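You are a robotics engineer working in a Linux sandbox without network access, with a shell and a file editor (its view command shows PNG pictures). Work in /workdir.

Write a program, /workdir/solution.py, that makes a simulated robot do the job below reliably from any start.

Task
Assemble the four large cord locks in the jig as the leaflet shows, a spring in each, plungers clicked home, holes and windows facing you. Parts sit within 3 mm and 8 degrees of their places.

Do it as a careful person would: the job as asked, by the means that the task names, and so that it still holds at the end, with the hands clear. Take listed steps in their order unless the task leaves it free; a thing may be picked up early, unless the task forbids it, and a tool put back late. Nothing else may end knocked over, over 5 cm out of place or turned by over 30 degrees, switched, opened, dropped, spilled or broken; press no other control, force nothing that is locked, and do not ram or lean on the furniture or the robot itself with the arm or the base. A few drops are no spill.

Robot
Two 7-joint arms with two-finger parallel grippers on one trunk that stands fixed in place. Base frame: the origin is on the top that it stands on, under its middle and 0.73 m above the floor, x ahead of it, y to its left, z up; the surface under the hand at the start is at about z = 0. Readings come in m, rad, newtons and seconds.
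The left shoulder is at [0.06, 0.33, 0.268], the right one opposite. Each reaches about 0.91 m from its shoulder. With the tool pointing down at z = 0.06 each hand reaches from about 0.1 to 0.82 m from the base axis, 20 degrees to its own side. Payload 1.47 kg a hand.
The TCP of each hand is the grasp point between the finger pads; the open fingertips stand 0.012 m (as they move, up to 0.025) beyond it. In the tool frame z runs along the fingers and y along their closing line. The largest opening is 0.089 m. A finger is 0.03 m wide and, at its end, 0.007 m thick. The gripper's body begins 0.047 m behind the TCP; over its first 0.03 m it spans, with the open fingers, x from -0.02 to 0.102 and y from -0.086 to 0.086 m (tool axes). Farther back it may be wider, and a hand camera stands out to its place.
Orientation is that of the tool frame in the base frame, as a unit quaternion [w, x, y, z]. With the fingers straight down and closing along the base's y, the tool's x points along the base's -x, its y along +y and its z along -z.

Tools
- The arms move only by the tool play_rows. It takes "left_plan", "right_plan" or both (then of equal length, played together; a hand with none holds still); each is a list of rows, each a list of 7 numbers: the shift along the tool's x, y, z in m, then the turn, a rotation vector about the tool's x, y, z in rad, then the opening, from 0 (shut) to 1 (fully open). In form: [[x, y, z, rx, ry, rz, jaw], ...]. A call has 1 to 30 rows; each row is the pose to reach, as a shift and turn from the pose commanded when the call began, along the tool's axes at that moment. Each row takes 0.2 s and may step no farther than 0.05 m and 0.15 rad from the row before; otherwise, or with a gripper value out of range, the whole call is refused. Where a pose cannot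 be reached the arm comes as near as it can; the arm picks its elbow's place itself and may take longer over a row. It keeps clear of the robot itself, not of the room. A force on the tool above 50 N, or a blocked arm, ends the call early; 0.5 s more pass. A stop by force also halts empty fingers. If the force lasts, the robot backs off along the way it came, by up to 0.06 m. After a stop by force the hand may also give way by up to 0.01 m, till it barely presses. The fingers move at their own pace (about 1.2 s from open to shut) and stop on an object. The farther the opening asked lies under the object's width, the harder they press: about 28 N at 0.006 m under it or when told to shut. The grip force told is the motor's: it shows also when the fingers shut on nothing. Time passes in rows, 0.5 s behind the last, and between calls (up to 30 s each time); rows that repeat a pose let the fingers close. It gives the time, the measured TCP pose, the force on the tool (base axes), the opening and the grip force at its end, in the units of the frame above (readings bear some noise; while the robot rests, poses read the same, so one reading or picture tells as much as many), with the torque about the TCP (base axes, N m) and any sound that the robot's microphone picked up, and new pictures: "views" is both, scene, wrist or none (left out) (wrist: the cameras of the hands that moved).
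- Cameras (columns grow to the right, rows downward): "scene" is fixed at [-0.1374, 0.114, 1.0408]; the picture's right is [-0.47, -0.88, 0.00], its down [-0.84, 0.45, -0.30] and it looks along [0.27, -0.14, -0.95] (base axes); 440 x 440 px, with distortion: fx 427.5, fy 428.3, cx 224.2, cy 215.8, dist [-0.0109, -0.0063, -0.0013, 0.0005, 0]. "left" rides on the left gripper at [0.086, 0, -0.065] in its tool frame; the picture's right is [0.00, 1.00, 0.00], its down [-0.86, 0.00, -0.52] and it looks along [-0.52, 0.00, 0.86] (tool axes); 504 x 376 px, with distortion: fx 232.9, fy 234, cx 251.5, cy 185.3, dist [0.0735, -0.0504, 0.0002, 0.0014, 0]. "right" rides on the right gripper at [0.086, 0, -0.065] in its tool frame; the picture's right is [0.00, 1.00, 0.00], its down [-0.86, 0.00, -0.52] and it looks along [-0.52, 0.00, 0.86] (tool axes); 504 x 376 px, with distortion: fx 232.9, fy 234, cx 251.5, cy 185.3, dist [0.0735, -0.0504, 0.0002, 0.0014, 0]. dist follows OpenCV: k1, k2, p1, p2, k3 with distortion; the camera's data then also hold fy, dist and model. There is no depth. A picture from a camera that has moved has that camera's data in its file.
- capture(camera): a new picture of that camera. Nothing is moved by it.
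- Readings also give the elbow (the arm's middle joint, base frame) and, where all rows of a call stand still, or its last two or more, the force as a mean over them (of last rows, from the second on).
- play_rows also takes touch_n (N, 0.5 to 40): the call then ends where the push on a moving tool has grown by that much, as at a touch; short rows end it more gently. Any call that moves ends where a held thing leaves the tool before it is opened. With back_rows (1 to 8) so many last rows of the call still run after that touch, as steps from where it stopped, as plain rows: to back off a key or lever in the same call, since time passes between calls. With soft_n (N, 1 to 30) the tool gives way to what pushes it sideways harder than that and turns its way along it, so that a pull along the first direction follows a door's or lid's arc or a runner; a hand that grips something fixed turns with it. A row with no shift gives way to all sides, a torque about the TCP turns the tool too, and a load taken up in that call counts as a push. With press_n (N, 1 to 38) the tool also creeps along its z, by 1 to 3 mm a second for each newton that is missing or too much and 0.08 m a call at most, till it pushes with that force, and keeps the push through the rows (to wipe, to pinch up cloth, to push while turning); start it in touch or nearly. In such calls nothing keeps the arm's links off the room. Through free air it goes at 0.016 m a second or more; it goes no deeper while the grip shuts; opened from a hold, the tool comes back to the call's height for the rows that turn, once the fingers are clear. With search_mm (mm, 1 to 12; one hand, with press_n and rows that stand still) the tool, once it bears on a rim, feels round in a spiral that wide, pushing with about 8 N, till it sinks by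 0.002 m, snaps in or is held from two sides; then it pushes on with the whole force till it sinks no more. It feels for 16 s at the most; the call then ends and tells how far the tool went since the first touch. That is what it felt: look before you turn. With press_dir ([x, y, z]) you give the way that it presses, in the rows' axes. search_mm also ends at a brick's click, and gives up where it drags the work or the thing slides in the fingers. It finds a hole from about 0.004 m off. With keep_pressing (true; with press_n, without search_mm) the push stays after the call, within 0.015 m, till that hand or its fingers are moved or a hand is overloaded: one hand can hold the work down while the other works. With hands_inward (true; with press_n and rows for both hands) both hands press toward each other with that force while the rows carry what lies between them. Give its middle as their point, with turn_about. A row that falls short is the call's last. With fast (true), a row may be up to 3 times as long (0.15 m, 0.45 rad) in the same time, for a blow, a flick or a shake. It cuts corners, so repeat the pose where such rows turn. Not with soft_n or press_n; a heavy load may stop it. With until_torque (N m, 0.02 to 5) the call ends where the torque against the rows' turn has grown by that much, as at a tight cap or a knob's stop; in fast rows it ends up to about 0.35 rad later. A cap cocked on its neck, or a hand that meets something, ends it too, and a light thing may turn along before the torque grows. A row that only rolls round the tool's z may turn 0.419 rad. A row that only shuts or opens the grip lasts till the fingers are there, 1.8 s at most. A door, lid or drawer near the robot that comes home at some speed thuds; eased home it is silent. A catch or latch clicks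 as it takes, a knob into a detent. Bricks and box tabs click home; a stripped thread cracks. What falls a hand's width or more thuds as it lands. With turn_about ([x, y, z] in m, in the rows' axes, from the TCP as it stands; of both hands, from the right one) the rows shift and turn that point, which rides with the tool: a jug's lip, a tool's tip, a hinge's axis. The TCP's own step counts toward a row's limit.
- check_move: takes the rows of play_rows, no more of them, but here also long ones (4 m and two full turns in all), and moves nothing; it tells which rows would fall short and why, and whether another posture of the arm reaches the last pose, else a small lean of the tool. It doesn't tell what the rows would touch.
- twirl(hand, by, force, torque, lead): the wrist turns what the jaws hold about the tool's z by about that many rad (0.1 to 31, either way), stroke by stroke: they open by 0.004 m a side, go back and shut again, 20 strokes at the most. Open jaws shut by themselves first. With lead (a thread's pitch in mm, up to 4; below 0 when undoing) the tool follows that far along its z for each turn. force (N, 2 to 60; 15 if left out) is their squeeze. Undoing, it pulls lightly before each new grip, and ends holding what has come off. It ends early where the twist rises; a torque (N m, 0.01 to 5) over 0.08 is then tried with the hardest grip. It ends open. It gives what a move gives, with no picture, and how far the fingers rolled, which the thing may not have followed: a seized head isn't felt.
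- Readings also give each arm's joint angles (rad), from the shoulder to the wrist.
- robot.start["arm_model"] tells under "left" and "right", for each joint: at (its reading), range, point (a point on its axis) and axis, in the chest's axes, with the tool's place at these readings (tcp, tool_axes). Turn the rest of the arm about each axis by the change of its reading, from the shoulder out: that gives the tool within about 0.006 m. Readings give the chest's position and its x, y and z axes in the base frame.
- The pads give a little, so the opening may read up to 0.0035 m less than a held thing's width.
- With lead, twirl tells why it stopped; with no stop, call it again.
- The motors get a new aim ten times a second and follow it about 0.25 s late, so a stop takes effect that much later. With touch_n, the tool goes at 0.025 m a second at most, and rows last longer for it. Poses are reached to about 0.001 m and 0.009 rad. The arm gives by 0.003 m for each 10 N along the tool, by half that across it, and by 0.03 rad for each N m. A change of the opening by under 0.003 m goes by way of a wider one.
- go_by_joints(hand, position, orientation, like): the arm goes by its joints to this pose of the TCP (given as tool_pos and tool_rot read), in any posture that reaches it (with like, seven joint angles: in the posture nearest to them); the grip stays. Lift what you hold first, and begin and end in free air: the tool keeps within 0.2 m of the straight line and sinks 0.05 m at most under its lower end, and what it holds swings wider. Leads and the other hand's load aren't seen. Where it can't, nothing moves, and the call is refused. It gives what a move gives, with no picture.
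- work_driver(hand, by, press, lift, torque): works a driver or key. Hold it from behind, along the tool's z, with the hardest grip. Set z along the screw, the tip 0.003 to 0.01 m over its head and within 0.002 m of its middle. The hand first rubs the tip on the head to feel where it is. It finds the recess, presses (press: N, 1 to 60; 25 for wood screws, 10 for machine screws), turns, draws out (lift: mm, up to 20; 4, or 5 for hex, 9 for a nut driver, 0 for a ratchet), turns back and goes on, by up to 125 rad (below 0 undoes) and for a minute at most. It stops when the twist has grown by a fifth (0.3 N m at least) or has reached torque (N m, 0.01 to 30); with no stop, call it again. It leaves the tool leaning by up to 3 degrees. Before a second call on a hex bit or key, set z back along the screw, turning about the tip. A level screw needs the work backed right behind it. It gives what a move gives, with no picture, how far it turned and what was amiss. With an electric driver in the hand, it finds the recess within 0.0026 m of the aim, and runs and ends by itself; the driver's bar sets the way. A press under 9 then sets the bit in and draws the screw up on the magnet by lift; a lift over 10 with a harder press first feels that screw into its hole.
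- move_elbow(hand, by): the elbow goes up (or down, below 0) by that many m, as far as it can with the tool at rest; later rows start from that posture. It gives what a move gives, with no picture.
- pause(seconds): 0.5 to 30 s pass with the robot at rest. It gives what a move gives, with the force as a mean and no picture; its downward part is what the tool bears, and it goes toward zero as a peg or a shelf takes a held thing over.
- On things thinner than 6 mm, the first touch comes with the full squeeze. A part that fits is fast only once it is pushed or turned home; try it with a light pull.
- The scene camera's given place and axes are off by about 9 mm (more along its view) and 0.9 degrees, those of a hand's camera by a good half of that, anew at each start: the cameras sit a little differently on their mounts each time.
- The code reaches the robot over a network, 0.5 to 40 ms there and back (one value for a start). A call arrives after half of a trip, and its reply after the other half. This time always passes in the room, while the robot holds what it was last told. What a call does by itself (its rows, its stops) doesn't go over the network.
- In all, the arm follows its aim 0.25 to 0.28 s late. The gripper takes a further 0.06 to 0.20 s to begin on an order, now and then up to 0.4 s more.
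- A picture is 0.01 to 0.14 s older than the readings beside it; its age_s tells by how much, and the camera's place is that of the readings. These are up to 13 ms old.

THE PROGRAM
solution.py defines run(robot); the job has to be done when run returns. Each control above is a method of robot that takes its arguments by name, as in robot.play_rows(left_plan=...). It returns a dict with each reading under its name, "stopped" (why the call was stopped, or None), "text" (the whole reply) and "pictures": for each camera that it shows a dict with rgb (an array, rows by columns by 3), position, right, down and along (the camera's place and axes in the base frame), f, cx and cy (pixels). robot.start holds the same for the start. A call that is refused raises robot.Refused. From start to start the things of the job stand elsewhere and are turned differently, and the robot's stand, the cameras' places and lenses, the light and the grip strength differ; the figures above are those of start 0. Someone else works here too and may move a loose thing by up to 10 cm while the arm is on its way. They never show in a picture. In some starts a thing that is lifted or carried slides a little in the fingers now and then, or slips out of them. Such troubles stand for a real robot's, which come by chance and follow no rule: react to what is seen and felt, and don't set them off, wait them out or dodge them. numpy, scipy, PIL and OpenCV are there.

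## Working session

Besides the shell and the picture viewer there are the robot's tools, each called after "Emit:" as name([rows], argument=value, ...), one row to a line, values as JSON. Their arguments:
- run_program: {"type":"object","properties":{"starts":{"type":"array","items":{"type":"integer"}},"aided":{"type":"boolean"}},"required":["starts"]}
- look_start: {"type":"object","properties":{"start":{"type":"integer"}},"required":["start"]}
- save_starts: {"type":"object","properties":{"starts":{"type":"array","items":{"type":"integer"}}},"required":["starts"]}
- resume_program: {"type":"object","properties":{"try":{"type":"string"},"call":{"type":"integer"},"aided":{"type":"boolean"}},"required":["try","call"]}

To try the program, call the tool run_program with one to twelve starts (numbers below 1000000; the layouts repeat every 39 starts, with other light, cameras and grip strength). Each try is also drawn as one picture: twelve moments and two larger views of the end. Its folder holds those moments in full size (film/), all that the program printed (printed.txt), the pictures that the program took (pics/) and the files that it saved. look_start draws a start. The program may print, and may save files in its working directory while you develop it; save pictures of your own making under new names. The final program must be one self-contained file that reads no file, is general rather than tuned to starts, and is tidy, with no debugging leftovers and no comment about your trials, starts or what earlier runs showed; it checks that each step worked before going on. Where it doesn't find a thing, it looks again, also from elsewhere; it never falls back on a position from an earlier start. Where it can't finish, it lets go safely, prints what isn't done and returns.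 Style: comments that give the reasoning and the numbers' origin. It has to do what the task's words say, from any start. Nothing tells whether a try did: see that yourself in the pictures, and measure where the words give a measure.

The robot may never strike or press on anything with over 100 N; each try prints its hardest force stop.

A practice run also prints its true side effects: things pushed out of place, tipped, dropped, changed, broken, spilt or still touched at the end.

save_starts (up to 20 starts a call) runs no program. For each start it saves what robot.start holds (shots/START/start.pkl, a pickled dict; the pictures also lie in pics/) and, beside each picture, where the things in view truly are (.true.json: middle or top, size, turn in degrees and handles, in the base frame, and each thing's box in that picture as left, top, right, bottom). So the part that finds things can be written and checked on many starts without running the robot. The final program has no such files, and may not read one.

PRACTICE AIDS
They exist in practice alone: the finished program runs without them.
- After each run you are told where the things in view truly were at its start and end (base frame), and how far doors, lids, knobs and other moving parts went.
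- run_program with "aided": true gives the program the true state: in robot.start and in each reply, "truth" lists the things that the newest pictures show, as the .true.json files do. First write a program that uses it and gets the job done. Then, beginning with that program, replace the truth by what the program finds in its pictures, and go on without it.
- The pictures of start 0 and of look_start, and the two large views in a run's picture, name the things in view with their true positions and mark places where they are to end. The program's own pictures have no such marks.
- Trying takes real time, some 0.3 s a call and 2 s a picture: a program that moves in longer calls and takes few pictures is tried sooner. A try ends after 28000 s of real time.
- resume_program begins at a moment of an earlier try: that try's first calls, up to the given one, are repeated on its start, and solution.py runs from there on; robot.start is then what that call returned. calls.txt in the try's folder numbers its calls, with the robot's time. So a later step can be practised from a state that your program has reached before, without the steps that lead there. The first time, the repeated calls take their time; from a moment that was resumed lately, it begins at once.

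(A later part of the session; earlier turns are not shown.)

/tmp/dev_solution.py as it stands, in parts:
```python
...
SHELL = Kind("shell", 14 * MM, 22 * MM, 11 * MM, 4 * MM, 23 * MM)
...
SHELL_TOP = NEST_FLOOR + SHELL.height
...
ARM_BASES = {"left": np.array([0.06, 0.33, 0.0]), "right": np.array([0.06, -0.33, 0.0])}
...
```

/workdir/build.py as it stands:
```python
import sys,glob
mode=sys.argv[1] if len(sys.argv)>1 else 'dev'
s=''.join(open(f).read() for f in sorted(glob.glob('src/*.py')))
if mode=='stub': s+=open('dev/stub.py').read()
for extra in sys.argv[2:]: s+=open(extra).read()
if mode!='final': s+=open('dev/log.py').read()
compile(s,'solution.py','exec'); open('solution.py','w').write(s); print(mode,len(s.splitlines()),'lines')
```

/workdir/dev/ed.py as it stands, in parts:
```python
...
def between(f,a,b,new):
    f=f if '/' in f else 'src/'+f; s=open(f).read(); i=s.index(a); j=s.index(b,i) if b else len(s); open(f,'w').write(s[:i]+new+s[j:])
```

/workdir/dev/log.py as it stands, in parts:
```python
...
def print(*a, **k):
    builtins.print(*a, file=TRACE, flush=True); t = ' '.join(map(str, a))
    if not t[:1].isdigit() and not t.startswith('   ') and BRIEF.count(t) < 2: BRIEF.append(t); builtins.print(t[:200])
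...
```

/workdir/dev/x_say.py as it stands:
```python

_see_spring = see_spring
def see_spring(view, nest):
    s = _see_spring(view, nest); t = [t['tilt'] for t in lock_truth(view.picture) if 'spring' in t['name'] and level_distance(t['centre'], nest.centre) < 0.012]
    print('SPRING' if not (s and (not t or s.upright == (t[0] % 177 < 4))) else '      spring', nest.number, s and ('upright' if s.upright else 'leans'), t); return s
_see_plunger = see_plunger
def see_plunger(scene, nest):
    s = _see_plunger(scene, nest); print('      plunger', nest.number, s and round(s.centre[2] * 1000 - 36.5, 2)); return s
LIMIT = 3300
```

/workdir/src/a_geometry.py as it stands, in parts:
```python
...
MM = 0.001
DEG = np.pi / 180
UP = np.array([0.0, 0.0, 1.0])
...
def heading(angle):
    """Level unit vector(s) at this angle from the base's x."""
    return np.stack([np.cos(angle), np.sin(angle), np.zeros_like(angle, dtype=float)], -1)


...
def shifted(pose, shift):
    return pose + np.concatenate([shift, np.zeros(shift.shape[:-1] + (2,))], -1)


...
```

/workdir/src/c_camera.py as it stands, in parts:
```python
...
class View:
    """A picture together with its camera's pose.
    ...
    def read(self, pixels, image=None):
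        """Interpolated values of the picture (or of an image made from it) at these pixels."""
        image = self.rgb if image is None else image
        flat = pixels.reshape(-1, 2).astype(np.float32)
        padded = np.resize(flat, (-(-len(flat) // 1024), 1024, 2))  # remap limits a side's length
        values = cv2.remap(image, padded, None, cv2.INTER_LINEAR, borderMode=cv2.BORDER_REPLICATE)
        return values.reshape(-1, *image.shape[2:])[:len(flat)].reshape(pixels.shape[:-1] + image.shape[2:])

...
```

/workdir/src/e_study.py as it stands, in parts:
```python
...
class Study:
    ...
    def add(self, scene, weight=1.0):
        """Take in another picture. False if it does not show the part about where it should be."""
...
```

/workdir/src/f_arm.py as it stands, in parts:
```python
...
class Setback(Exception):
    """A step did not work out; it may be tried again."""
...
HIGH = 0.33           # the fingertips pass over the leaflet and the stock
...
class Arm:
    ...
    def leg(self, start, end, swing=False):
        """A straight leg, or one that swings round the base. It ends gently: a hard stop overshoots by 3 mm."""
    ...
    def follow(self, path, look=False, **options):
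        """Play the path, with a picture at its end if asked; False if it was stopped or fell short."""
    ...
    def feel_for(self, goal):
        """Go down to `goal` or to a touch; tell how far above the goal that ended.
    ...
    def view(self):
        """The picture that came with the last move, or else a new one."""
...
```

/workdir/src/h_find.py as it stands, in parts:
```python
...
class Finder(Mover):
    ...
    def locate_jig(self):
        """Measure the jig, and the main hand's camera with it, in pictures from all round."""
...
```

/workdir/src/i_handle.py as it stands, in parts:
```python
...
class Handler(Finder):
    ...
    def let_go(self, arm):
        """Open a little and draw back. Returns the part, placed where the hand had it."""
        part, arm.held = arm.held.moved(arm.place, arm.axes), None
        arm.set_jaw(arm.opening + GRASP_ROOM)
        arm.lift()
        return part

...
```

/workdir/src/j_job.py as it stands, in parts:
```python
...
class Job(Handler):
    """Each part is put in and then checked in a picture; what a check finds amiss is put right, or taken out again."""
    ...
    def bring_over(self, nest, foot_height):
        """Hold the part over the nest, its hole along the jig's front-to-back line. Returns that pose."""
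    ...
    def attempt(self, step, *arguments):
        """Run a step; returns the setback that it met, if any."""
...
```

```bash
cd /workdir && cat src/a_geometry.py src/b_shapes.py src/c_camera.py src/d_vision.py src/d_zcal.py
```

```text
import contextlib
import itertools
from dataclasses import dataclass, field, replace

import cv2
import numpy as np
from scipy import ndimage
from scipy.spatial.transform import Rotation

MM = 0.001
DEG = np.pi / 180
UP = np.array([0.0, 0.0, 1.0])


# ---------------------------------------------------------------- geometry

def turn(rotation_vector):
    return Rotation.from_rotvec(rotation_vector).as_matrix()


def turn_vector(matrix):
    return Rotation.from_matrix(matrix).as_rotvec()


def unit(v):
    return v / np.maximum(np.linalg.norm(v, axis=-1, keepdims=True), 1e-15)


def heading(angle):
    """Level unit vector(s) at this angle from the base's x."""
    return np.stack([np.cos(angle), np.sin(angle), np.zeros_like(angle, dtype=float)], -1)


def dot(a, b):
    return (a * b).sum(-1)


def angle_between(a, b):
    return np.arccos(np.clip(dot(unit(a), unit(b)), -1, 1))


def bearing(v):
    return np.arctan2(v[..., 1], v[..., 0])


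def wrap(angle, period=2 * np.pi):
    return (angle + period / 2) % period - period / 2


def at_height(point, z):
    return np.asarray(point) * [1, 1, 0] + z * UP


def level_distance(a, b):
    return np.linalg.norm(np.asarray(a)[..., :2] - np.asarray(b)[..., :2], axis=-1)


def grid(*axes):
    """All combinations of the axes' values, one to a row."""
    return np.stack(np.meshgrid(*axes, indexing="ij"), -1).reshape(-1, len(axes))


# A pose of the hand is [x, y, z, yaw, pitch]: the fingers point down and the camera looks along
# `yaw`; `pitch` swings the fingertips that way, so that the hand leans towards its camera.

def tool_axes(pose):
    yaw, pitch = pose[..., 3], pose[..., 4, None]
    ahead, cos, sin = heading(yaw), np.cos(pitch), np.sin(pitch)
    return np.stack([-cos * ahead - sin * UP, heading(yaw + np.pi / 2), sin * ahead - cos * UP], -1)


def pose_of(place, axes):
    yaw = bearing(axes[:, 1]) - np.pi / 2
    return np.r_[place, yaw, np.arctan2(axes[:, 2] @ heading(yaw), -axes[2, 2])]


def shifted(pose, shift):
    return pose + np.concatenate([shift, np.zeros(shift.shape[:-1] + (2,))], -1)


def poses_holding(point, local, yaw, pitch):
    """The poses with these yaws and pitches that have the tool-frame point `local` at `point`."""
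    yaw, pitch = np.broadcast_arrays(yaw, pitch)
    poses = np.stack([0 * yaw, 0 * yaw, 0 * yaw, yaw, pitch], -1)
    return shifted(poses, point - (tool_axes(poses) @ local[..., None])[..., 0])


def crosses_boxes(origin, points, boxes):
    """Does the line from `origin` to each point pass right through one of the (low, high) boxes?"""
    way = (points - origin)[..., None, :] + 1e-12
    first, second = (boxes[:, 0] - origin[..., None, :]) / way, (boxes[:, 1] - origin[..., None, :]) / way
    enters, leaves = np.minimum(first, second).max(-1), np.maximum(first, second).min(-1)
    return ((enters < leaves) & (leaves > 0) & (leaves < 1)).any(-1)


# ---------------------------------------------------------------- sizes

@dataclass(frozen=True)
class Kind:
    name: str
    radius: float
    height: float
    grip_height: float  # of the spot that is gripped, above the foot
    grip_depth: float   # how far that spot lies inside the fingertips
    squeeze_to: float   # the opening asked: 4 mm under the width presses with about 15 N


# Sizes were measured in pictures of the parts. Springs and plungers are held by their top ends,
# because the fingers cannot follow them into the shell.
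SHELL = Kind("shell", 14 * MM, 22 * MM, 11 * MM, 4 * MM, 23 * MM)
SPRING = Kind("spring", 3.5 * MM, 14 * MM, 11 * MM, 3.5 * MM, 4 * MM)
PLUNGER = Kind("plunger", 7 * MM, 19 * MM, 16.5 * MM, 4 * MM, 10 * MM)
SHELL_FLAT = 8.7 * MM  # radius of the flats at a shell's foot and top

# The jig's frame: x from its labelled front to its back, y to the left, z up from the bench.
JIG_SIZE = np.array([56, 216, 24]) * MM
TAB_SIZE = np.array([24, 22, 9]) * MM  # at each end, with the head of its bolt
NEST_PITCH = 50 * MM
NEST_RADIUS = 15 * MM
LOCK_COLOURS = ("black", "beige", "black", "beige")  # left to right, as leaflet and labels say
FOOT_IN_JIG = {SHELL: 15 * MM, SPRING: 17 * MM, PLUNGER: 27 * MM}  # heights in a finished lock, in the leaflet's order
NEST_FLOOR, JIG_TOP = FOOT_IN_JIG[SHELL], JIG_SIZE[2]
SHELL_TOP = NEST_FLOOR + SHELL.height

# The yellow spring block lies behind the jig and parallel to it.
BLOCK_SIZE = np.array([30, 136, 12]) * MM
BLOCK_BEHIND_JIG, BLOCK_TOP = 95 * MM, BLOCK_SIZE[2]

# The robot: each arm stands under its shoulder, the camera pole at the origin.
ARM_BASES = {"left": np.array([0.06, 0.33, 0.0]), "right": np.array([0.06, -0.33, 0.0])}
ARM_FOOT_RADIUS = 0.063
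POLE_FOOT_RADIUS = 0.05
UPPER_ARM, FOREARM, LINK_RADIUS = 0.2977, 0.3512, 0.055  # lengths as in robot.start["arm_model"]
MAX_OPENING = 0.0888
FINGER_BOXES = 6  # the first so many of hand_boxes()


def fingertip(opening):
    """How far the fingertips stand beyond the TCP: they swing on 55 mm links, 12 to 25 mm out."""
    return 0.012 + 0.055 * (np.sqrt(1 - (opening / 0.11 - 0.1625) ** 2) - 0.7643)


def hand_boxes(opening):
    """The hand as (low, high) boxes in the tool frame, from the robot's description and pictures."""
    face, tip, linkage = opening / 2, fingertip(opening), 0.055 + 0.35 * opening
    finger = np.array([[[-0.016, face, tip - 0.014], [0.016, face + 0.0075, tip]],
                       [[-0.016, face, tip - 0.040], [0.016, face + 0.014, tip - 0.013]],
                       [[-0.017, face, -0.050], [0.017, face + 0.025, tip - 0.038]]])
    other_finger = np.sort(finger * [1, -1, 1], axis=1)
    body = np.array([[[-0.012, -linkage, -0.090], [0.012, linkage, -0.047]],
                     [[-0.035, -0.055, -0.155], [0.035, 0.055, -0.055]],
                     [[-0.045, -0.045, -0.300], [0.045, 0.045, -0.155]],   # wrist
                     [[-0.056, -0.020, -0.125], [0.075, 0.020, -0.078]],   # plug and camera bracket
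                     [[0.075, -0.016, -0.097], [0.110, 0.016, -0.061]]])   # camera
    return np.concatenate([finger, other_finger, body])


def hand_corners(poses, opening):
    boxes = hand_boxes(opening)
    corners = np.concatenate([grid(*box.T) for box in boxes])
    return poses[..., None, :3] + corners @ np.swapaxes(tool_axes(poses), -1, -2)


def raised(poses, opening, height):
    """These poses drawn back along the tool (or up, if it lies flat) until nothing of the hand is below `height`."""
    lacking = np.maximum(height - hand_corners(poses, opening)[..., 2].min(-1), 0)
    along = np.where(np.abs(poses[..., 4:]) < 45 * DEG, tool_axes(poses)[..., 2], -UP)
    return shifted(poses, along * (lacking / along[..., 2])[..., None])


# ---------------------------------------------------------------- pictures

# The hand camera's nominal mount in the tool frame (robot description).
MOUNT_PLACE = np.array([0.086, 0.0, -0.065])
MOUNT_AXES = turn([0, -np.arctan2(0.5167, 0.8562), 0]) @ turn([0, 0, np.pi / 2])


def edge_field(image, blur, floor):
    """Edges as vectors. The angle is twice the normal's, so that dark-to-light and light-to-dark are
    alike; the length peaks near 1 on any edge whose slope a pixel is well above `floor`."""
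    smooth = cv2.GaussianBlur(image, (0, 0), blur).reshape(*image.shape[:2], -1)
    down, right = np.gradient(smooth, axis=(0, 1))
    field = np.stack([(right ** 2 - down ** 2).mean(-1), (2 * right * down).mean(-1)], -1)
    slope = np.sqrt(np.hypot(field[..., 0], field[..., 1])) + 1e-9
    crest = cv2.dilate(slope, np.ones((2 * int(blur + 1) + 1,) * 2))
    return field / (slope * np.hypot(crest, floor))[..., None]


class View:
    """A picture together with its camera's pose.

    `mount` is the camera's mounting error: a shift and a rotation vector in its own axes. The told place of
    a hand camera can be 5 mm off its usual seat on the hand, so it is reckoned from the TCP, if that is given.
    """

    def __init__(self, picture, mount=None, opening=0.0, tcp=None):
        self.rgb = np.asarray(picture["rgb"], np.float32)
        self.logs = np.log(self.rgb + 10)  # contrast in shade counts like contrast in light; 10 tames the grain
        self.height, self.width = self.rgb.shape[:2]
        self.focal = np.array([picture["f"], picture.get("fy", picture["f"])])
        self.centre = np.array([picture["cx"], picture["cy"]])
        self.distortion = np.array(picture.get("dist", np.zeros(5)), float)
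        self.told_axes = Rotation.from_matrix(
            np.column_stack([picture["right"], picture["down"], picture["along"]])).as_matrix()
        # For a hand camera: the tool's pose at the picture, and the fingers' opening.
        self.tool_axes = self.told_axes @ MOUNT_AXES.T
        self.told_place = np.array(picture["position"], float) if tcp is None else tcp + self.tool_axes @ MOUNT_PLACE
        self.tool_place = self.told_place - self.tool_axes @ MOUNT_PLACE
        self.opening = opening
        self.fields = {}
        self.set_mount(np.zeros(6) if mount is None else mount)

    def set_mount(self, mount):
        self.place = self.told_place + self.told_axes @ mount[:3]
        self.axes = self.told_axes @ turn(mount[3:6])

    def from_tool(self, points):
        return self.tool_place + points @ self.tool_axes.T

    def to_tool(self, points):
        return (points - self.tool_place) @ self.tool_axes

    def project(self, points):
        """Pixels of points in the base frame; what is far out of view lands far outside."""
        local = (points - self.place) @ self.axes
        xy = local[..., :2] / np.maximum(local[..., 2:], 1e-4)
        x, y = xy[..., 0], xy[..., 1]
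        r2 = np.minimum(x * x + y * y, 2.0)  # the lens polynomial folds back beyond the corners
        k1, k2, p1, p2, k3 = self.distortion
        gain = 1 + r2 * (k1 + r2 * (k2 + r2 * k3))
        bent = np.stack([x * gain + 2 * p1 * x * y + p2 * (r2 + 2 * x * x),
                         y * gain + 2 * p2 * x * y + p1 * (r2 + 2 * y * y)], -1)
        return np.clip(bent * self.focal + self.centre, -1e4, 1e4)

    def rays(self, pixels):
        """Directions in which these pixels look, to within a few pixels: the lens is taken as ideal."""
        flat = (pixels - self.centre) / self.focal
        return np.concatenate([flat, np.ones_like(flat[..., :1])], -1) @ self.axes.T

    def in_frame(self, pixels, margin=1):
        return ((pixels >= margin) & (pixels <= [self.width - 1 - margin, self.height - 1 - margin])).all(-1)

    def read(self, pixels, image=None):
        """Interpolated values of the picture (or of an image made from it) at these pixels."""
        image = self.rgb if image is None else image
        flat = pixels.reshape(-1, 2).astype(np.float32)
        padded = np.resize(flat, (-(-len(flat) // 1024), 1024, 2))  # remap limits a side's length
        values = cv2.remap(image, padded, None, cv2.INTER_LINEAR, borderMode=cv2.BORDER_REPLICATE)
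        return values.reshape(-1, *image.shape[2:])[:len(flat)].reshape(pixels.shape[:-1] + image.shape[2:])

    def colours(self, points):
        return self.read(self.project(points))

    def trace(self, outline):
        """Pixels and unit normals of an outline, given as pairs of close points (..., 2, 3)."""
        pixels = self.project(outline)
        along = pixels[..., 1, :] - pixels[..., 0, :] + 1e-9
        return pixels.mean(-2), unit(along[..., ::-1] * [1, -1])

    def support(self, pixels, normals, blur):
        """How well the picture's edges agree with these: 1 on such an edge, -1 across one, else 0."""
        if blur not in self.fields:  # at double size, or interpolation would favour whole pixels
            large = cv2.resize(self.logs, None, fx=2, fy=2, interpolation=cv2.INTER_CUBIC)
            self.fields[blur] = edge_field(large, 2 * blur, 0.008 / blur)
        field, (x, y) = self.read(2 * pixels + 0.5, self.fields[blur]), np.moveaxis(normals, -1, 0)
        return (field[..., 0] * (x * x - y * y) + field[..., 1] * 2 * x * y) * self.in_frame(pixels, 2)


def would_see(poses, opening, point):
    """From which of these poses is the point well inside the hand camera's picture, past the fingers?"""
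    local = ((point - poses[:, :3])[:, None] @ tool_axes(poses))[:, 0]
    ray = (local - MOUNT_PLACE) @ MOUNT_AXES
    framed = (np.abs(ray[:, :2]) < ray[:, 2:] * [0.9, 0.65]).all(1)  # the edges are at 1.08 and 0.8
    return framed & ~crosses_boxes(MOUNT_PLACE, local, hand_boxes(opening)[:FINGER_BOXES])


def camera_places(poses):
    return poses[:, :3] + tool_axes(poses) @ MOUNT_PLACE


# ---------------------------------------------------------------- finding the jig

def ring_response(field, radius):
    """At each pixel, how much of a circle of this radius (in pixels) the edges draw round it."""
    rows, columns = np.mgrid[-int(radius) - 2:int(radius) + 3, -int(radius) - 2:int(radius) + 3]
    weight = np.maximum(1 - np.abs(np.hypot(rows, columns) - radius), 0)
    kernel = weight / weight.sum() * np.exp(2j * np.arctan2(rows, columns))
    return cv2.filter2D(field[..., 0], -1, kernel.real) + cv2.filter2D(field[..., 1], -1, kernel.imag)


def plan_view(view, image, xs, ys, z):
    """The image as it would look from straight above if all were at height z; x runs down the rows."""
    return view.read(view.project(grid(xs, ys, [z])), image).reshape(len(xs), len(ys), *image.shape[2:])


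def peaks(score, apart, floor):
    """Indices of the local maxima above `floor`, the highest first."""
    found = np.argwhere((score == ndimage.maximum_filter(score, apart)) & (score > floor))
    return found[np.argsort(-score[tuple(found.T)])]


def nest_places(centres, yaws):
    across = (1.5 - np.arange(len(LOCK_COLOURS)))[:, None] * NEST_PITCH
    return centres[..., None, :] + across * heading(np.asarray(yaws) + np.pi / 2)[..., None, :]


def fit_nests(view, centre, yaw, reach):
    """Where, within `reach` of this guess, the picture draws four nests best: (score, centre, yaw)."""
    step = 1.5 * MM
    span = np.arange(-reach - 0.1, reach + 0.1, step)
    plan = plan_view(view, view.logs, centre[0] + span, centre[1] + span, JIG_TOP)
    rings = ring_response(edge_field(plan, 1.0, 0.02), (NEST_RADIUS - 0.7 * MM) / step)
    shifts = np.arange(-reach, reach, step)
    options = grid(shifts, shifts, [0.0], yaw + np.arange(-6, 6.1, 1) * DEG)
    cells = (nest_places(options[:, :3], options[:, 3])[..., :2] - span[0]) / step
    scores = np.sort(view.read(cells[..., ::-1], rings), axis=1)[:, :3].mean(1)  # the weakest three decide
    best = np.argmax(scores)
    return scores[best], centre + options[best, :3], options[best, 3]


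def find_jig(view):
    """The jig's centre and yaw, or None. The yellow block is easy to spot; the nests tell its front."""
    step = 4 * MM
    xs, ys = np.arange(-0.2, 0.9, step), np.arange(-0.9, 0.9, step)
    yellow = plan_view(view, view.logs[..., 1] - view.logs[..., 2], xs, ys, BLOCK_TOP)
    window = grid(*[np.arange(-26, 27) * step] * 2, [0.0])

    def mean_over(yaw, ahead, left, half_length):
        inside = (np.abs(window @ turn(yaw * UP) - [ahead, left, 0])[:, :2] < [0.01, half_length]).all(1)
        return cv2.filter2D(yellow, -1, (inside / inside.sum()).reshape(53, 53))

    yaws = np.arange(0, 180, 5) * DEG
    contrast = np.array([
        np.minimum(*[mean_over(yaw, 0, side * 0.033, 0.033) for side in (-1, 1)])
        - np.max([mean_over(yaw, side * 0.033, 0, 0.066) for side in (-1, 1)]
                 + [mean_over(yaw, 0, side * 0.092, 0.008) for side in (-1, 1)], axis=0) for yaw in yaws])
    contrast *= view.in_frame(view.project(grid(xs, ys, [0.0]))).reshape(yellow.shape)
    fits = []
    for row, column in peaks(contrast.max(0), 15, 0.1)[:6]:
        for yaw in yaws[contrast[:, row, column].argmax()] + np.array([0, np.pi]):
            fits.append(fit_nests(view, np.array([xs[row], ys[column], 0]) - BLOCK_BEHIND_JIG * heading(yaw), yaw, 0.025))
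    score, centre, yaw = max(fits, key=lambda fit: fit[0], default=(0, None, None))
    return (centre, wrap(yaw)) if score > 0.3 else None


# ---------------------------------------------------------------- calibrating a hand camera

# Edges of a finger that stand out against the bench, measured in calibrated pictures: from, to (in mm:
# x as the tool's, y out from the pad's face, z from the fingertip), strokes, widest opening at which it shows.
FINGER_EDGES = [((15.9, 2.7, -2.7), (15.9, 6.4, -2.7), 4, 1), ((15.9, 7.2, -4.2), (15.9, 7.2, -12.7), 8, 1),
                ((8.4, 13.9, -15.4), (8.4, 13.9, -27), 10, 0.05), ((8.4, 9.7, -13.9), (8.4, 13.2, -13.9), 3, 0.03),
                ((-14.5, -0.4, -35), (-14.5, -0.4, -5), 14, 1), ((-11, -0.4, -1.85), (11, -0.4, -1.85), 10, 1)]


def finger_outline(opening):
    one = np.concatenate([line(a, b, count) for a, b, count, widest in FINGER_EDGES if opening < widest]) * MM
    one += [0, opening / 2, fingertip(opening)]
    return np.concatenate([one, one * [1, -1, 1]])


def jig_outline():
    """The top edges of the jig, its nests and the block, in the jig's frame."""
    corners = np.array([[0.5, 0.5, 1], [-0.5, 0.5, 1], [-0.5, -0.5, 1], [0.5, -0.5, 1]])
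    nests = [arc(at_height(place, JIG_TOP), *NEST_RADIUS * np.eye(3)[:2], 24) for place in nest_places(np.zeros(3), 0.0)]
    return np.concatenate([polygon(corners * JIG_SIZE, 24), *nests,
                           polygon(corners * BLOCK_SIZE, 16) + [BLOCK_BEHIND_JIG, 0, 0]])


MOUNT_SPREAD = np.array([4 * MM, 4 * MM, 6 * MM, 0.4 * DEG, 0.4 * DEG, 0.4 * DEG])  # from the description


def finger_traces(views, mount):
    for view in views:
        view.set_mount(mount)
    return [(view, *view.trace(view.from_tool(finger_outline(view.opening)))) for view in views]


def calibrate(views):
    """The camera's mounting error, from where the fingers show. It is exact near the fingers."""
    shifts = grid(np.arange(-12, 12.1, 1), np.arange(-12, 12.1, 1), np.arange(-20, 20.1, 2)) * MM
    scores = 0
    for view in views:
        view.set_mount(np.zeros(6))
        outline = view.from_tool(finger_outline(view.opening))[::2]
        scores += view.support(*view.trace(outline - (shifts @ view.axes.T)[:, None, None]), 1.4).mean(1)
    mount = fit_outlines(lambda x: finger_traces(views, x), np.r_[shifts[np.argmax(scores)], 0, 0, 0],
                         MOUNT_SPREAD * [1, 1, 1, 0.01, 0.01, 0.01], (3, 2, 1.5))
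    finger_traces(views, mount)
    return mount


def fit_jig(views, mount, centre, yaw):
    """The camera's mounting error and the jig's centre and yaw, together, from views all round it."""
    # A scene camera that looks flatly over the bench puts the jig 0.05 m off with an error of one degree.
    _, centre, yaw = max((fit_nests(view, centre, yaw, 0.1) for view in views), key=lambda fit: fit[0])
    outline = jig_outline()

    def trace(x):
        placed = outline @ turn(x[8] * UP).T + [x[6], x[7], 0]
        return finger_traces(views, x[:6]) + [(view, *view.trace(placed)) for view in views]

    x = fit_outlines(trace, np.r_[mount, centre[:2], yaw], np.r_[MOUNT_SPREAD, 0.01, 0.01, 3 * DEG], (6, 5, 4, 3, 2, 2, 1.5))
    trace(x)
    return x[:6], np.r_[x[6:8], 0], x[8]
```

```bash
cd /workdir && cat src/d_part.py src/e_bench.py; ls dev
```

```text
# ---------------------------------------------------------------- the parts' shapes

CERTAIN = 50.0  # the belief in a part that has been seen from close by, or handled


@dataclass(eq=False)
class Part:
    kind: Kind
    centre: np.ndarray
    axis: np.ndarray = field(default_factory=UP.copy)  # from its foot to its top
    hole: np.ndarray | None = None                      # along the cord hole or window, either way
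    belief: float = 0.0                                 # log-odds that it is really there
    floor: float = 0.0                                  # the height of what it rests on
    tone: float = 0.0                                   # above 0 for beige, below for black

    @classmethod
    def resting(cls, kind, axis=UP, floor=0.0):
        """A part of this kind at the height at which it rests with its axis this way."""
        along, across = abs(axis[2]), np.hypot(*axis[:2])
        height = along * kind.height / 2 + across * (SHELL_FLAT if kind is SHELL else kind.radius)
        if kind is SHELL and along < kind.height / 2 / kind.radius:
            height = kind.radius
        return cls(kind, (floor + height) * UP, axis, floor=floor)

    def __str__(self):
        return f"{self.colour} {self.kind.name}"

    @property
    def colour(self):
        return "steel" if self.kind is SPRING else "beige" if self.tone > 0 else "black"

    @property
    def ground(self):
        """The height of the surface round it."""
        return JIG_TOP if self.floor == NEST_FLOOR else self.floor

    @property
    def tilt(self):
        return angle_between(self.axis, UP)

    @property
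    def upright(self):
        return self.tilt < 15 * DEG

    @property
    def lying(self):
        return abs(self.axis[2]) < 0.5

    def overlaps(self, other):
        return level_distance(self.centre, other.centre) < max(self.kind.radius, other.kind.radius, 7 * MM) + 3 * MM

    def agrees_with(self, other):
        return (str(self) == str(other) and level_distance(self.centre, other.centre) < 4 * MM
                and angle_between(self.axis, other.axis * (np.sign(self.axis @ other.axis) if self.kind is SPRING else 1)) < 35 * DEG)

    def moved(self, place, axes):
        """This part, given in a frame with that origin and those axes, in the outer frame."""
        return replace(self, centre=place + axes @ self.centre, axis=axes @ self.axis,
                       hole=None if self.hole is None else axes @ self.hole)

    def spot(self, height):
        """The point of its axis that lies this far above its foot."""
        return self.centre + (height - self.kind.height / 2) * self.axis

    @property
    def grip_spot(self):
        return self.centre + (0 if self.lying else self.kind.grip_height - self.kind.height / 2) * UP

    def balls(self):
        radius, height = self.kind.radius, self.kind.height
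        heights = [height / 2] if self.kind is SHELL else np.linspace(radius / 2, height - radius / 2, 4)
        return np.array([[*self.spot(h), radius] for h in heights])

    def silhouette(self, camera, grown=0.0):
        """Its outline as seen from `camera`. The centre may be an array of many."""
        sight = unit(camera - self.centre)
        side = unit(np.cross(self.axis, sight) + 1e-9)
        radius, half = self.kind.radius - 0.15 * MM + grown, self.kind.height / 2
        if self.kind is SHELL:  # a ball with two flats
            sine = radius / np.linalg.norm(camera - self.centre, axis=-1, keepdims=True)
            rim = arc(sine * sight, side, np.cross(sight, side), 32)
            rise = unit(rim) @ self.axis[:, None]
            kept = np.clip(rise, -half / radius, half / radius)
            ball = kept * self.axis + np.sqrt(1 - kept ** 2) * unit(unit(rim) - rise * self.axis)
            return self.centre[..., None, None, :] + radius * ball
        foot, top = self.spot(-grown), self.spot(2 * half + grown - (self.kind is PLUNGER) * MM)  # its cap is domed
        side, near = radius * side, radius * np.cross(side, self.axis) * np.sign(sight @ self.axis[:, None] + 1e-9)
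        return np.concatenate([arc(top, side, -near, 8, np.pi), arc(foot, side, near, 8, np.pi),
                               line(foot + side, top + side, 6), line(foot - side, top - side, 6)], -3)

    def mouth(self):
        """The inner edge of the chamfer round a shell's bore."""
        side = 7.2 * MM * unit(np.cross(self.axis, [1, 2, 3]))
        return arc(self.spot(20.7 * MM), side, np.cross(self.axis, side), 20)

    def hole_edges(self, holes):
        """The edge of the cord hole or window at the end of each of these directions, and its outward normals."""
        sideways, up, _ = heading(np.linspace(0, 2 * np.pi, 25)).T
        if self.kind is SHELL:  # round, 3.2 mm above the ball's centre
            sideways, up = 4.2 * sideways, 3.2 + 4.2 * up
            out = np.sqrt(13.9 ** 2 - sideways ** 2 - up ** 2)
        else:  # square above and rounded below, in a flat
            sideways, up = np.clip(5 * sideways, -4.15, 4.15), np.clip(5 * up - 2.2, -6.8, 2.1)
            out = np.minimum(5.8, np.sqrt(6.85 ** 2 - sideways ** 2))
        frames = np.stack([holes, np.cross(self.axis, holes), np.broadcast_to(self.axis, holes.shape)], -2)
        edges = strokes(np.c_[out, sideways, up] @ frames) * MM
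        normals = edges.mean(-2) if self.kind is SHELL else edges.mean(-2) - (edges.mean(-2) @ self.axis)[..., None] * self.axis
        return self.centre + edges, unit(normals)


# ---------------------------------------------------------------- the map of the bench

@dataclass(eq=False)
class Nest:
    number: int
    colour: str
    centre: np.ndarray
    parts: dict = field(default_factory=dict)    # what is in it, or may be, by kind
    unchecked: set = field(default_factory=set)  # the kinds of these that no picture has yet shown in place

    def part_in_place(self, kind):
        centre = at_height(self.centre, FOOT_IN_JIG[kind] + kind.height / 2)
        return Part(kind, centre, belief=1.0, floor=FOOT_IN_JIG[kind], tone=1.0 if self.colour == "beige" else -1.0)

    def expect(self, kind):
        self.parts[kind] = self.part_in_place(kind)
        self.unchecked.add(kind)

    def has(self, kind):
        return kind in self.parts and kind not in self.unchecked


class Bench:
    """Where the jig, the parts and the obstacles are. Obstacles are kept as balls (x, y, z, r)."""

    # The leaflet stands 0.16 m or more behind the jig, leaning back by 1 in 2. Cartons and spools
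    # begin 0.26 m behind the jig, and all of it is lower than 0.29 m. Then comes the wall; another
    # one stands at the right end of the bench.
    LEAFLET_FOOT, LEAFLET_HALF_WIDTH, LEAFLET_SLOPE = 0.16, 0.215, 0.5
    STOCK_FRONT, STOCK_HEIGHT, WALL, SIDE_WALL = 0.26, 0.29, 0.39, -1.1
    # The lock parts are set out in this area; a stray may be 0.1 m beyond it. To the right of it
    # lie the buckles of the next station.
    AREA_FRONT, AREA_RIGHT, AREA_LEFT, STRAY = -0.25, -0.365, 0.37, 0.1

    def __init__(self, centre, yaw):
        self.parts = []
        self.leaflet_foot = self.LEAFLET_FOOT
        self.nests = [Nest(i + 1, colour, centre) for i, colour in enumerate(LOCK_COLOURS)]
        self.place_jig(centre, yaw)

    def place_jig(self, centre, yaw):
        self.centre, self.yaw, self.axes = centre, yaw, turn(yaw * UP)
        for i, nest in enumerate(self.nests):
            nest.centre = self.from_jig([0, (1.5 - i) * NEST_PITCH, 0])

    def from_jig(self, points):
        return self.centre + np.asarray(points) @ self.axes.T

    def to_jig(self, points):
        return (points - self.centre) @ self.axes

    def add(self, part):
        """Enter a part in place of whatever was thought to be there."""
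        self.forget(part)
        self.parts.append(part)
        ahead, left, _ = self.to_jig(part.centre)
        if abs(left) < self.LEAFLET_HALF_WIDTH and part.belief >= CERTAIN:  # a part that is in sight is not under the leaflet
            self.leaflet_foot = max(self.leaflet_foot, min(ahead + 0.025, 0.2))

    def forget(self, part):
        self.parts = [other for other in self.parts if not other.overlaps(part)]

    def take_out(self, part):
        """A hand has taken the part, from the bench or from a nest."""
        self.forget(part)
        for nest in self.nests:
            if part.kind in nest.parts and part.overlaps(nest.parts[part.kind]):
                del nest.parts[part.kind]

    def fixed_balls(self, ground):
        """The top at the height `ground` is left out: grasps keep off it as they keep off the bench."""
        def slab(size, ahead=0.0, left=0.0):
            x, y = (np.linspace(-s / 2, s / 2, int(s / 0.004) + 2) for s in size[:2])
            return grid(x + ahead, y + left, [size[2]], [0.0])

        tab_middle = (JIG_SIZE[1] + TAB_SIZE[1]) / 2
        leaflet = grid([0.0], np.linspace(-1, 1, 22) * (self.LEAFLET_HALF_WIDTH - 0.01),
                       np.arange(0.04, 0.275, 0.02), [0.01])
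        leaflet[:, 0] = self.leaflet_foot + 0.011 + self.LEAFLET_SLOPE * leaflet[:, 2]
        balls = np.concatenate([slab(JIG_SIZE), slab(TAB_SIZE, left=tab_middle), slab(TAB_SIZE, left=-tab_middle),
                                slab(BLOCK_SIZE, ahead=BLOCK_BEHIND_JIG), leaflet])
        balls = np.c_[self.from_jig(balls[:, :3]), balls[:, 3]][balls[:, 2] != ground]
        heights = np.arange(0.0, 0.3, 0.02)
        columns = [grid(base[:1], base[1:2], heights, [0.052]) for base in ARM_BASES.values()]
        flanges = [np.c_[base + 0.056 * heading(np.arange(40) * 9 * DEG) + 0.004 * UP, np.full(40, 0.008)]
                   for base in ARM_BASES.values()]
        pole = [grid([0.0], [0.0], heights, [0.025]), [[0, 0, 0, POLE_FOOT_RADIUS]],
                grid([0.03, 0.045, 0.06], [-0.014, 0, 0.014], [0.1], [0.016])]  # with its plate
        return np.concatenate([balls, *columns, *flanges, *pole])

    def distance_from_walls(self, points):
        ahead, left, _ = np.moveaxis(self.to_jig(points), -1, 0)
        return np.minimum(self.WALL - ahead, left - self.SIDE_WALL)

    def distance_from_room(self, points):
        """From the stock and the walls."""
        ahead, _, height = np.moveaxis(self.to_jig(points), -1, 0)
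        return np.minimum(np.maximum(self.STOCK_FRONT - ahead, height - self.STOCK_HEIGHT), self.distance_from_walls(points))

    def clearance(self, poses, opening, ignoring=None):
        """The hand's distance from the nearest obstacle at each pose, counted up to 20 mm."""
        parts = self.parts + [part for nest in self.nests for part in nest.parts.values()]
        balls = np.concatenate([self.fixed_balls(ignoring.ground if ignoring else 0.0)]
                               + [part.balls() for part in parts
                                  if part.belief > 0 and not (ignoring and part.overlaps(ignoring))])
        corners, axes, limit = hand_corners(poses, opening), tool_axes(poses), 0.02
        gap = np.minimum(self.distance_from_room(corners).min(1), np.where(corners[..., 2].min(1) > 0, limit, -limit))
        for (low, high), box in zip(hand_boxes(opening), np.split(corners, corners.shape[1] // 8, axis=1)):
            reach = limit + balls[:, 3:]
            near = balls[((balls[:, :3] > box.min((0, 1)) - reach) & (balls[:, :3] < box.max((0, 1)) + reach)).all(1)]
            if len(near):
                inside = (near[:, :3] - poses[:, None, :3]) @ axes
                outside = np.linalg.norm(inside - np.clip(inside, low, high), axis=-1)
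                gap = np.minimum(gap, (outside - near[:, 3]).min(1))
        return gap

    def lock_boxes(self):
        """What stands in the nests, as (low, high) boxes in the jig's frame."""
        square = np.array([[-1, -1, 0], [1, 1, 0]]) * SHELL.radius
        return [self.to_jig(nest.centre) + square + np.outer([0, 1], UP) * max(FOOT_IN_JIG[kind] + kind.height for kind in nest.parts)
                for nest in self.nests if nest.parts]

    def hides(self, camera, points):
        """Is the jig, a lock in it, the block or the robot in the line of sight?"""
        box = np.array([[-0.5, -0.5, 0], [0.5, 0.5, 1]])
        jig = np.array([box * JIG_SIZE, box * BLOCK_SIZE + [BLOCK_BEHIND_JIG, 0, 0], *self.lock_boxes()])
        robot = [[base - [0.05, 0.05, 0], base + [0.05, 0.05, 0.3]] for base in ARM_BASES.values()]
        robot += [[[-0.04, -0.04, 0], [0.04, 0.04, 0.1]], [[-0.1, -0.03, 0.09], [0.075, 0.03, 0.11]]]
        return (crosses_boxes(self.to_jig(camera), self.to_jig(points), jig)
                | crosses_boxes(camera, points, np.array(robot)))

    def beyond_area(self, points):
        """How far outside the area of the lock parts; below zero inside."""
        ahead, left, _ = np.moveaxis(self.to_jig(points), -1, 0)
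        return np.max([self.AREA_FRONT - ahead, self.AREA_RIGHT - left, left - self.AREA_LEFT], axis=0)

    def is_open_bench(self, points, margin=0.0):
        """Could a loose part be here, this far from the jig, the block, the leaflet and the robot?"""
        ahead, left, _ = np.moveaxis(np.abs(self.to_jig(points)), -1, 0)
        behind = self.to_jig(points)[..., 0]
        taken = (ahead < JIG_SIZE[0] / 2 + margin) & (left < JIG_SIZE[1] / 2 + margin)
        taken |= (ahead < TAB_SIZE[0] / 2 + margin) & (left < JIG_SIZE[1] / 2 + TAB_SIZE[1] + margin)
        taken |= (np.abs(behind - BLOCK_BEHIND_JIG) < BLOCK_SIZE[0] / 2 + margin) & (left < BLOCK_SIZE[1] / 2 + margin)
        taken |= behind > np.where(left < self.LEAFLET_HALF_WIDTH, 0.19, self.STOCK_FRONT) - margin
        taken |= level_distance(points, np.zeros(3)) < POLE_FOOT_RADIUS + margin
        for base in ARM_BASES.values():
            taken |= level_distance(points, base) < ARM_FOOT_RADIUS + margin
        return ~taken & (self.beyond_area(points) < self.STRAY)

    def has_floor(self, points, floor, margin=0.0):
        """Could a loose part rest here at this height: on the bench, on the block, on the jig or in a nest?"""
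        if floor == 0:
            return self.is_open_bench(points, margin)
        local = self.to_jig(points)
        from_nests = np.min([level_distance(points, nest.centre) for nest in self.nests], axis=0)
        if floor == NEST_FLOOR:
            return from_nests < 6 * MM
        if floor == BLOCK_TOP:
            return (np.abs(local - [BLOCK_BEHIND_JIG, 0, 0])[..., :2] < BLOCK_SIZE[:2] / 2).all(-1)
        return (np.abs(local)[..., :2] < JIG_SIZE[:2] / 2).all(-1) & (from_nests > NEST_RADIUS)
ed.py
log.py
opt.py
x_collect.py
x_drop.py
x_empty.py
x_exp1.py
x_provoke.py
x_rock.py
x_rock2.py
x_say.py
x_tilt.py
```

```bash
cd /workdir && cat src/d_outline.py | head -60 && python - <<'E'
import sys; sys.path.insert(0,'dev')
from ed import *
between('h_find.py','    def spot_jig(self):','    def locate_jig(self):','''    def overviews(self):
        """The first pictures, and then as many more as are wanted, for which the hands make way and look about."""
        yield from (self.robot.start["pictures"][camera] for camera in ("scene", *ARM_BASES))
        for azimuth in np.array([70, 20, -25]) * DEG:
            for arm in self.arms:
                way = np.sign(arm.base[1]) * azimuth
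                goal = np.r_[arm.base + 0.4 * heading(way) + HIGH * UP, way + np.pi, 0]
                arm.follow(np.array([*arm.leg(arm.pose, goal, swing=True), goal]), look=True, touch_n=8)  # walls may be near
                yield from arm.reply["pictures"].values()
            yield self.robot.capture(camera="scene")["pictures"]["scene"]

    def spot_jig(self):
        """The jig's rough centre and yaw."""
        for picture in self.overviews():
            if found := find_jig(View(picture)):
                return found
        raise Setback("the jig is not to be seen")

''')
s=open('src/a_geometry.py').read()
doc='''"""Assemble the four large cord locks in the jig: all shells, then all springs, then all plungers.

The scene camera only tells roughly where the jig is. The hand nearer to it does the work, and all that
needs a millimetre is measured with that hand's camera, by fitting the things' outlines to its pictures.
The other hand fetches what the first one cannot reach.

For each part the program
  - searches the bench till it has seen such a part from close by,
  - stands it up or moves it into the open, if it cannot be put in from where it is,
  - grips it so that its hole or window will face the front, and puts it in,
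  - checks it in another picture, and puts right what is amiss.

Lengths are in m and angles in rad, in the robot's base frame unless said otherwise.
"""
'''
open('src/a_geometry.py','w').write(doc+s)
E
cat dev/ed.py; sed -n 1,45p src/h_find.py
cat > dev/x_branch.py <<'E'

LIMIT = 1500
_find_jig = find_jig; SKIP = [None]
def find_jig(view):
    if SKIP[0] is None: SKIP[0] = [3, 3, 6, 9][int(view.rgb.sum()) % 4]; print('skipping', SKIP[0], 'pictures')
    if SKIP[0] > 0: SKIP[0] -= 1; return None
    r = _find_jig(view); print('find_jig', r); return r
_put_plunger = Job.put_plunger; PROUD = set()
def put_plunger(self, nest):
    if nest.number in PROUD: return _put_plunger(self, nest)
    PROUD.add(nest.number); arm = self.main
    over = self.bring_over(nest, SHELL_TOP + 4 * MM)
    arm.feel_for(shifted(over, -9 * MM * UP)); self.let_go(arm)
Job.put_plunger = put_plunger
_assemble = Job.assemble
def assemble(self):
    for n in self.bench.nests[2:]: n.has = lambda kind: True
    r = _assemble(self)
    self.attempt(self.fetch, SHELL, self.bench.nests[2])
    return r
Job.assemble = assemble
E
python build.py dev dev/x_say.py dev/x_branch.py
```

```text
# ---------------------------------------------------------------- fitting outlines

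def strokes(points):
    """An outline is a list of short strokes, each a pair of points."""
    return np.stack([points[..., :-1, :], points[..., 1:, :]], -2)


def line(start, end, count):
    return strokes(np.linspace(start, end, count + 1, axis=-2))


def polygon(corners, count):
    return np.concatenate([line(a, b, count) for a, b in zip(corners, np.roll(corners, -1, axis=0))])


def arc(centre, first, second, count, extent=2 * np.pi):
    """From the first radius vector round by way of the second; the strokes' middles lie on the circle."""
    cos, sin = heading(np.linspace(0, extent, count + 1)).T[:2, :, None] / np.cos(extent / count / 2)
    return strokes(centre[..., None, :] + cos * first[..., None, :] + sin * second[..., None, :])


def fit_outlines(trace, start, spread, reaches):
    """Adjust parameters till outlines lie on the pictures' edges (robust Gauss-Newton).

    trace(parameters) gives a list of (view, pixels, normals); `spread` is how far each parameter
    may be expected to be from `start`; each round seeks the edges within one of the `reaches` (px).
    """
    x, spread = np.array(start, float), np.array(spread, float)
    for reach in reaches:
        traces, steps = trace(x), np.arange(-reach, reach + 0.1, 0.25)
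        profiles = np.concatenate([view.support(pixels[:, None] + steps[:, None] * normals[:, None], normals[:, None], 0.7)
                                   for view, pixels, normals in traces])
        best = np.argmax(profiles * np.exp(-0.5 * (steps / reach) ** 2), axis=1)
        crest = np.maximum(profiles - 0.6 * profiles[np.arange(len(best)), best, None], 0)
        crest *= np.abs(steps - steps[best, None]) < 1.3
        gaps = crest @ steps / (crest.sum(1) + 1e-9)
        strength = np.maximum(profiles[np.arange(len(best)), best], 0) ** 2
        pixels, normals = (np.concatenate([one[i] for one in traces]) for i in (1, 2))
        slopes = np.column_stack([((np.concatenate([one[1] for one in trace(x + 0.01 * change)]) - pixels) * normals).sum(1) / 0.01
                                  for change in np.diag(spread)])
        step = np.zeros(len(x))
        for _ in range(4):
            weights = strength / (1 + ((gaps - slopes @ step) / (0.35 * reach)) ** 2)
            step = np.linalg.solve(slopes.T * weights @ slopes + np.eye(len(x)),
                                   slopes.T * weights @ gaps - (x - start) / spread)
        x = x + step * spread
    return x
def sub(f,a,b):
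    f=f if '/' in f else 'src/'+f; s=open(f).read(); assert s.count(a)==1,(f,a,s.count(a)); open(f,'w').write(s.replace(a,b))
def between(f,a,b,new):
    f=f if '/' in f else 'src/'+f; s=open(f).read(); i=s.index(a); j=s.index(b,i) if b else len(s); open(f,'w').write(s[:i]+new+s[j:])


# ---------------------------------------------------------------- searching the bench

class Finder(Mover):
    """Keeps the map of the bench up to date, and looks for what it lacks."""

    ROUND_HEIGHTS = (0.14, 0.11, 0.09)  # each round of searching looks from lower down, and from other places

    def __init__(self, robot):
        super().__init__(robot)
        self.cells = self.floors = self.unseen = None
        self.outlooks, self.search_round, self.ruled_out = {}, 0, []

    def scene(self, arm, floor=0.0):
        return Scene(arm.view(), self.bench, floor)

    def overviews(self):
        """The first pictures, and then as many more as are wanted, for which the hands make way and look about."""
        yield from (self.robot.start["pictures"][camera] for camera in ("scene", *ARM_BASES))
        for azimuth in np.array([70, 20, -25]) * DEG:
            for arm in self.arms:
                way = np.sign(arm.base[1]) * azimuth
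                goal = np.r_[arm.base + 0.4 * heading(way) + HIGH * UP, way + np.pi, 0]
                arm.follow(np.array([*arm.leg(arm.pose, goal, swing=True), goal]), look=True, touch_n=8)  # walls may be near
                yield from arm.reply["pictures"].values()
            yield self.robot.capture(camera="scene")["pictures"]["scene"]

    def spot_jig(self):
        """The jig's rough centre and yaw."""
        for picture in self.overviews():
            if found := find_jig(View(picture)):
                return found
        raise Setback("the jig is not to be seen")

    def locate_jig(self):
        """Measure the jig, and the main hand's camera with it, in pictures from all round."""
        self.bench = bench = self.bench or Bench(*self.spot_jig())
        self.arms.sort(key=lambda arm: level_distance(arm.base, bench.centre))
        arm, views = self.main, []
        for yaw, opening in ((90, MAX_OPENING), (0, 0.045), (180, 0.02), (270, MAX_OPENING)):
            yaws = bench.yaw + (yaw + np.array([0, 20, -20, 40, -40])) * DEG
            goals = poses_holding(bench.centre, np.array([0.02, 0, 0.11]), yaws, 0.0)
            if self.travel(arm, goals[self.room(arm, goals, opening) > 10 * MM], opening) is not None:
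                views.append(arm.view())
dev 2293 lines
```

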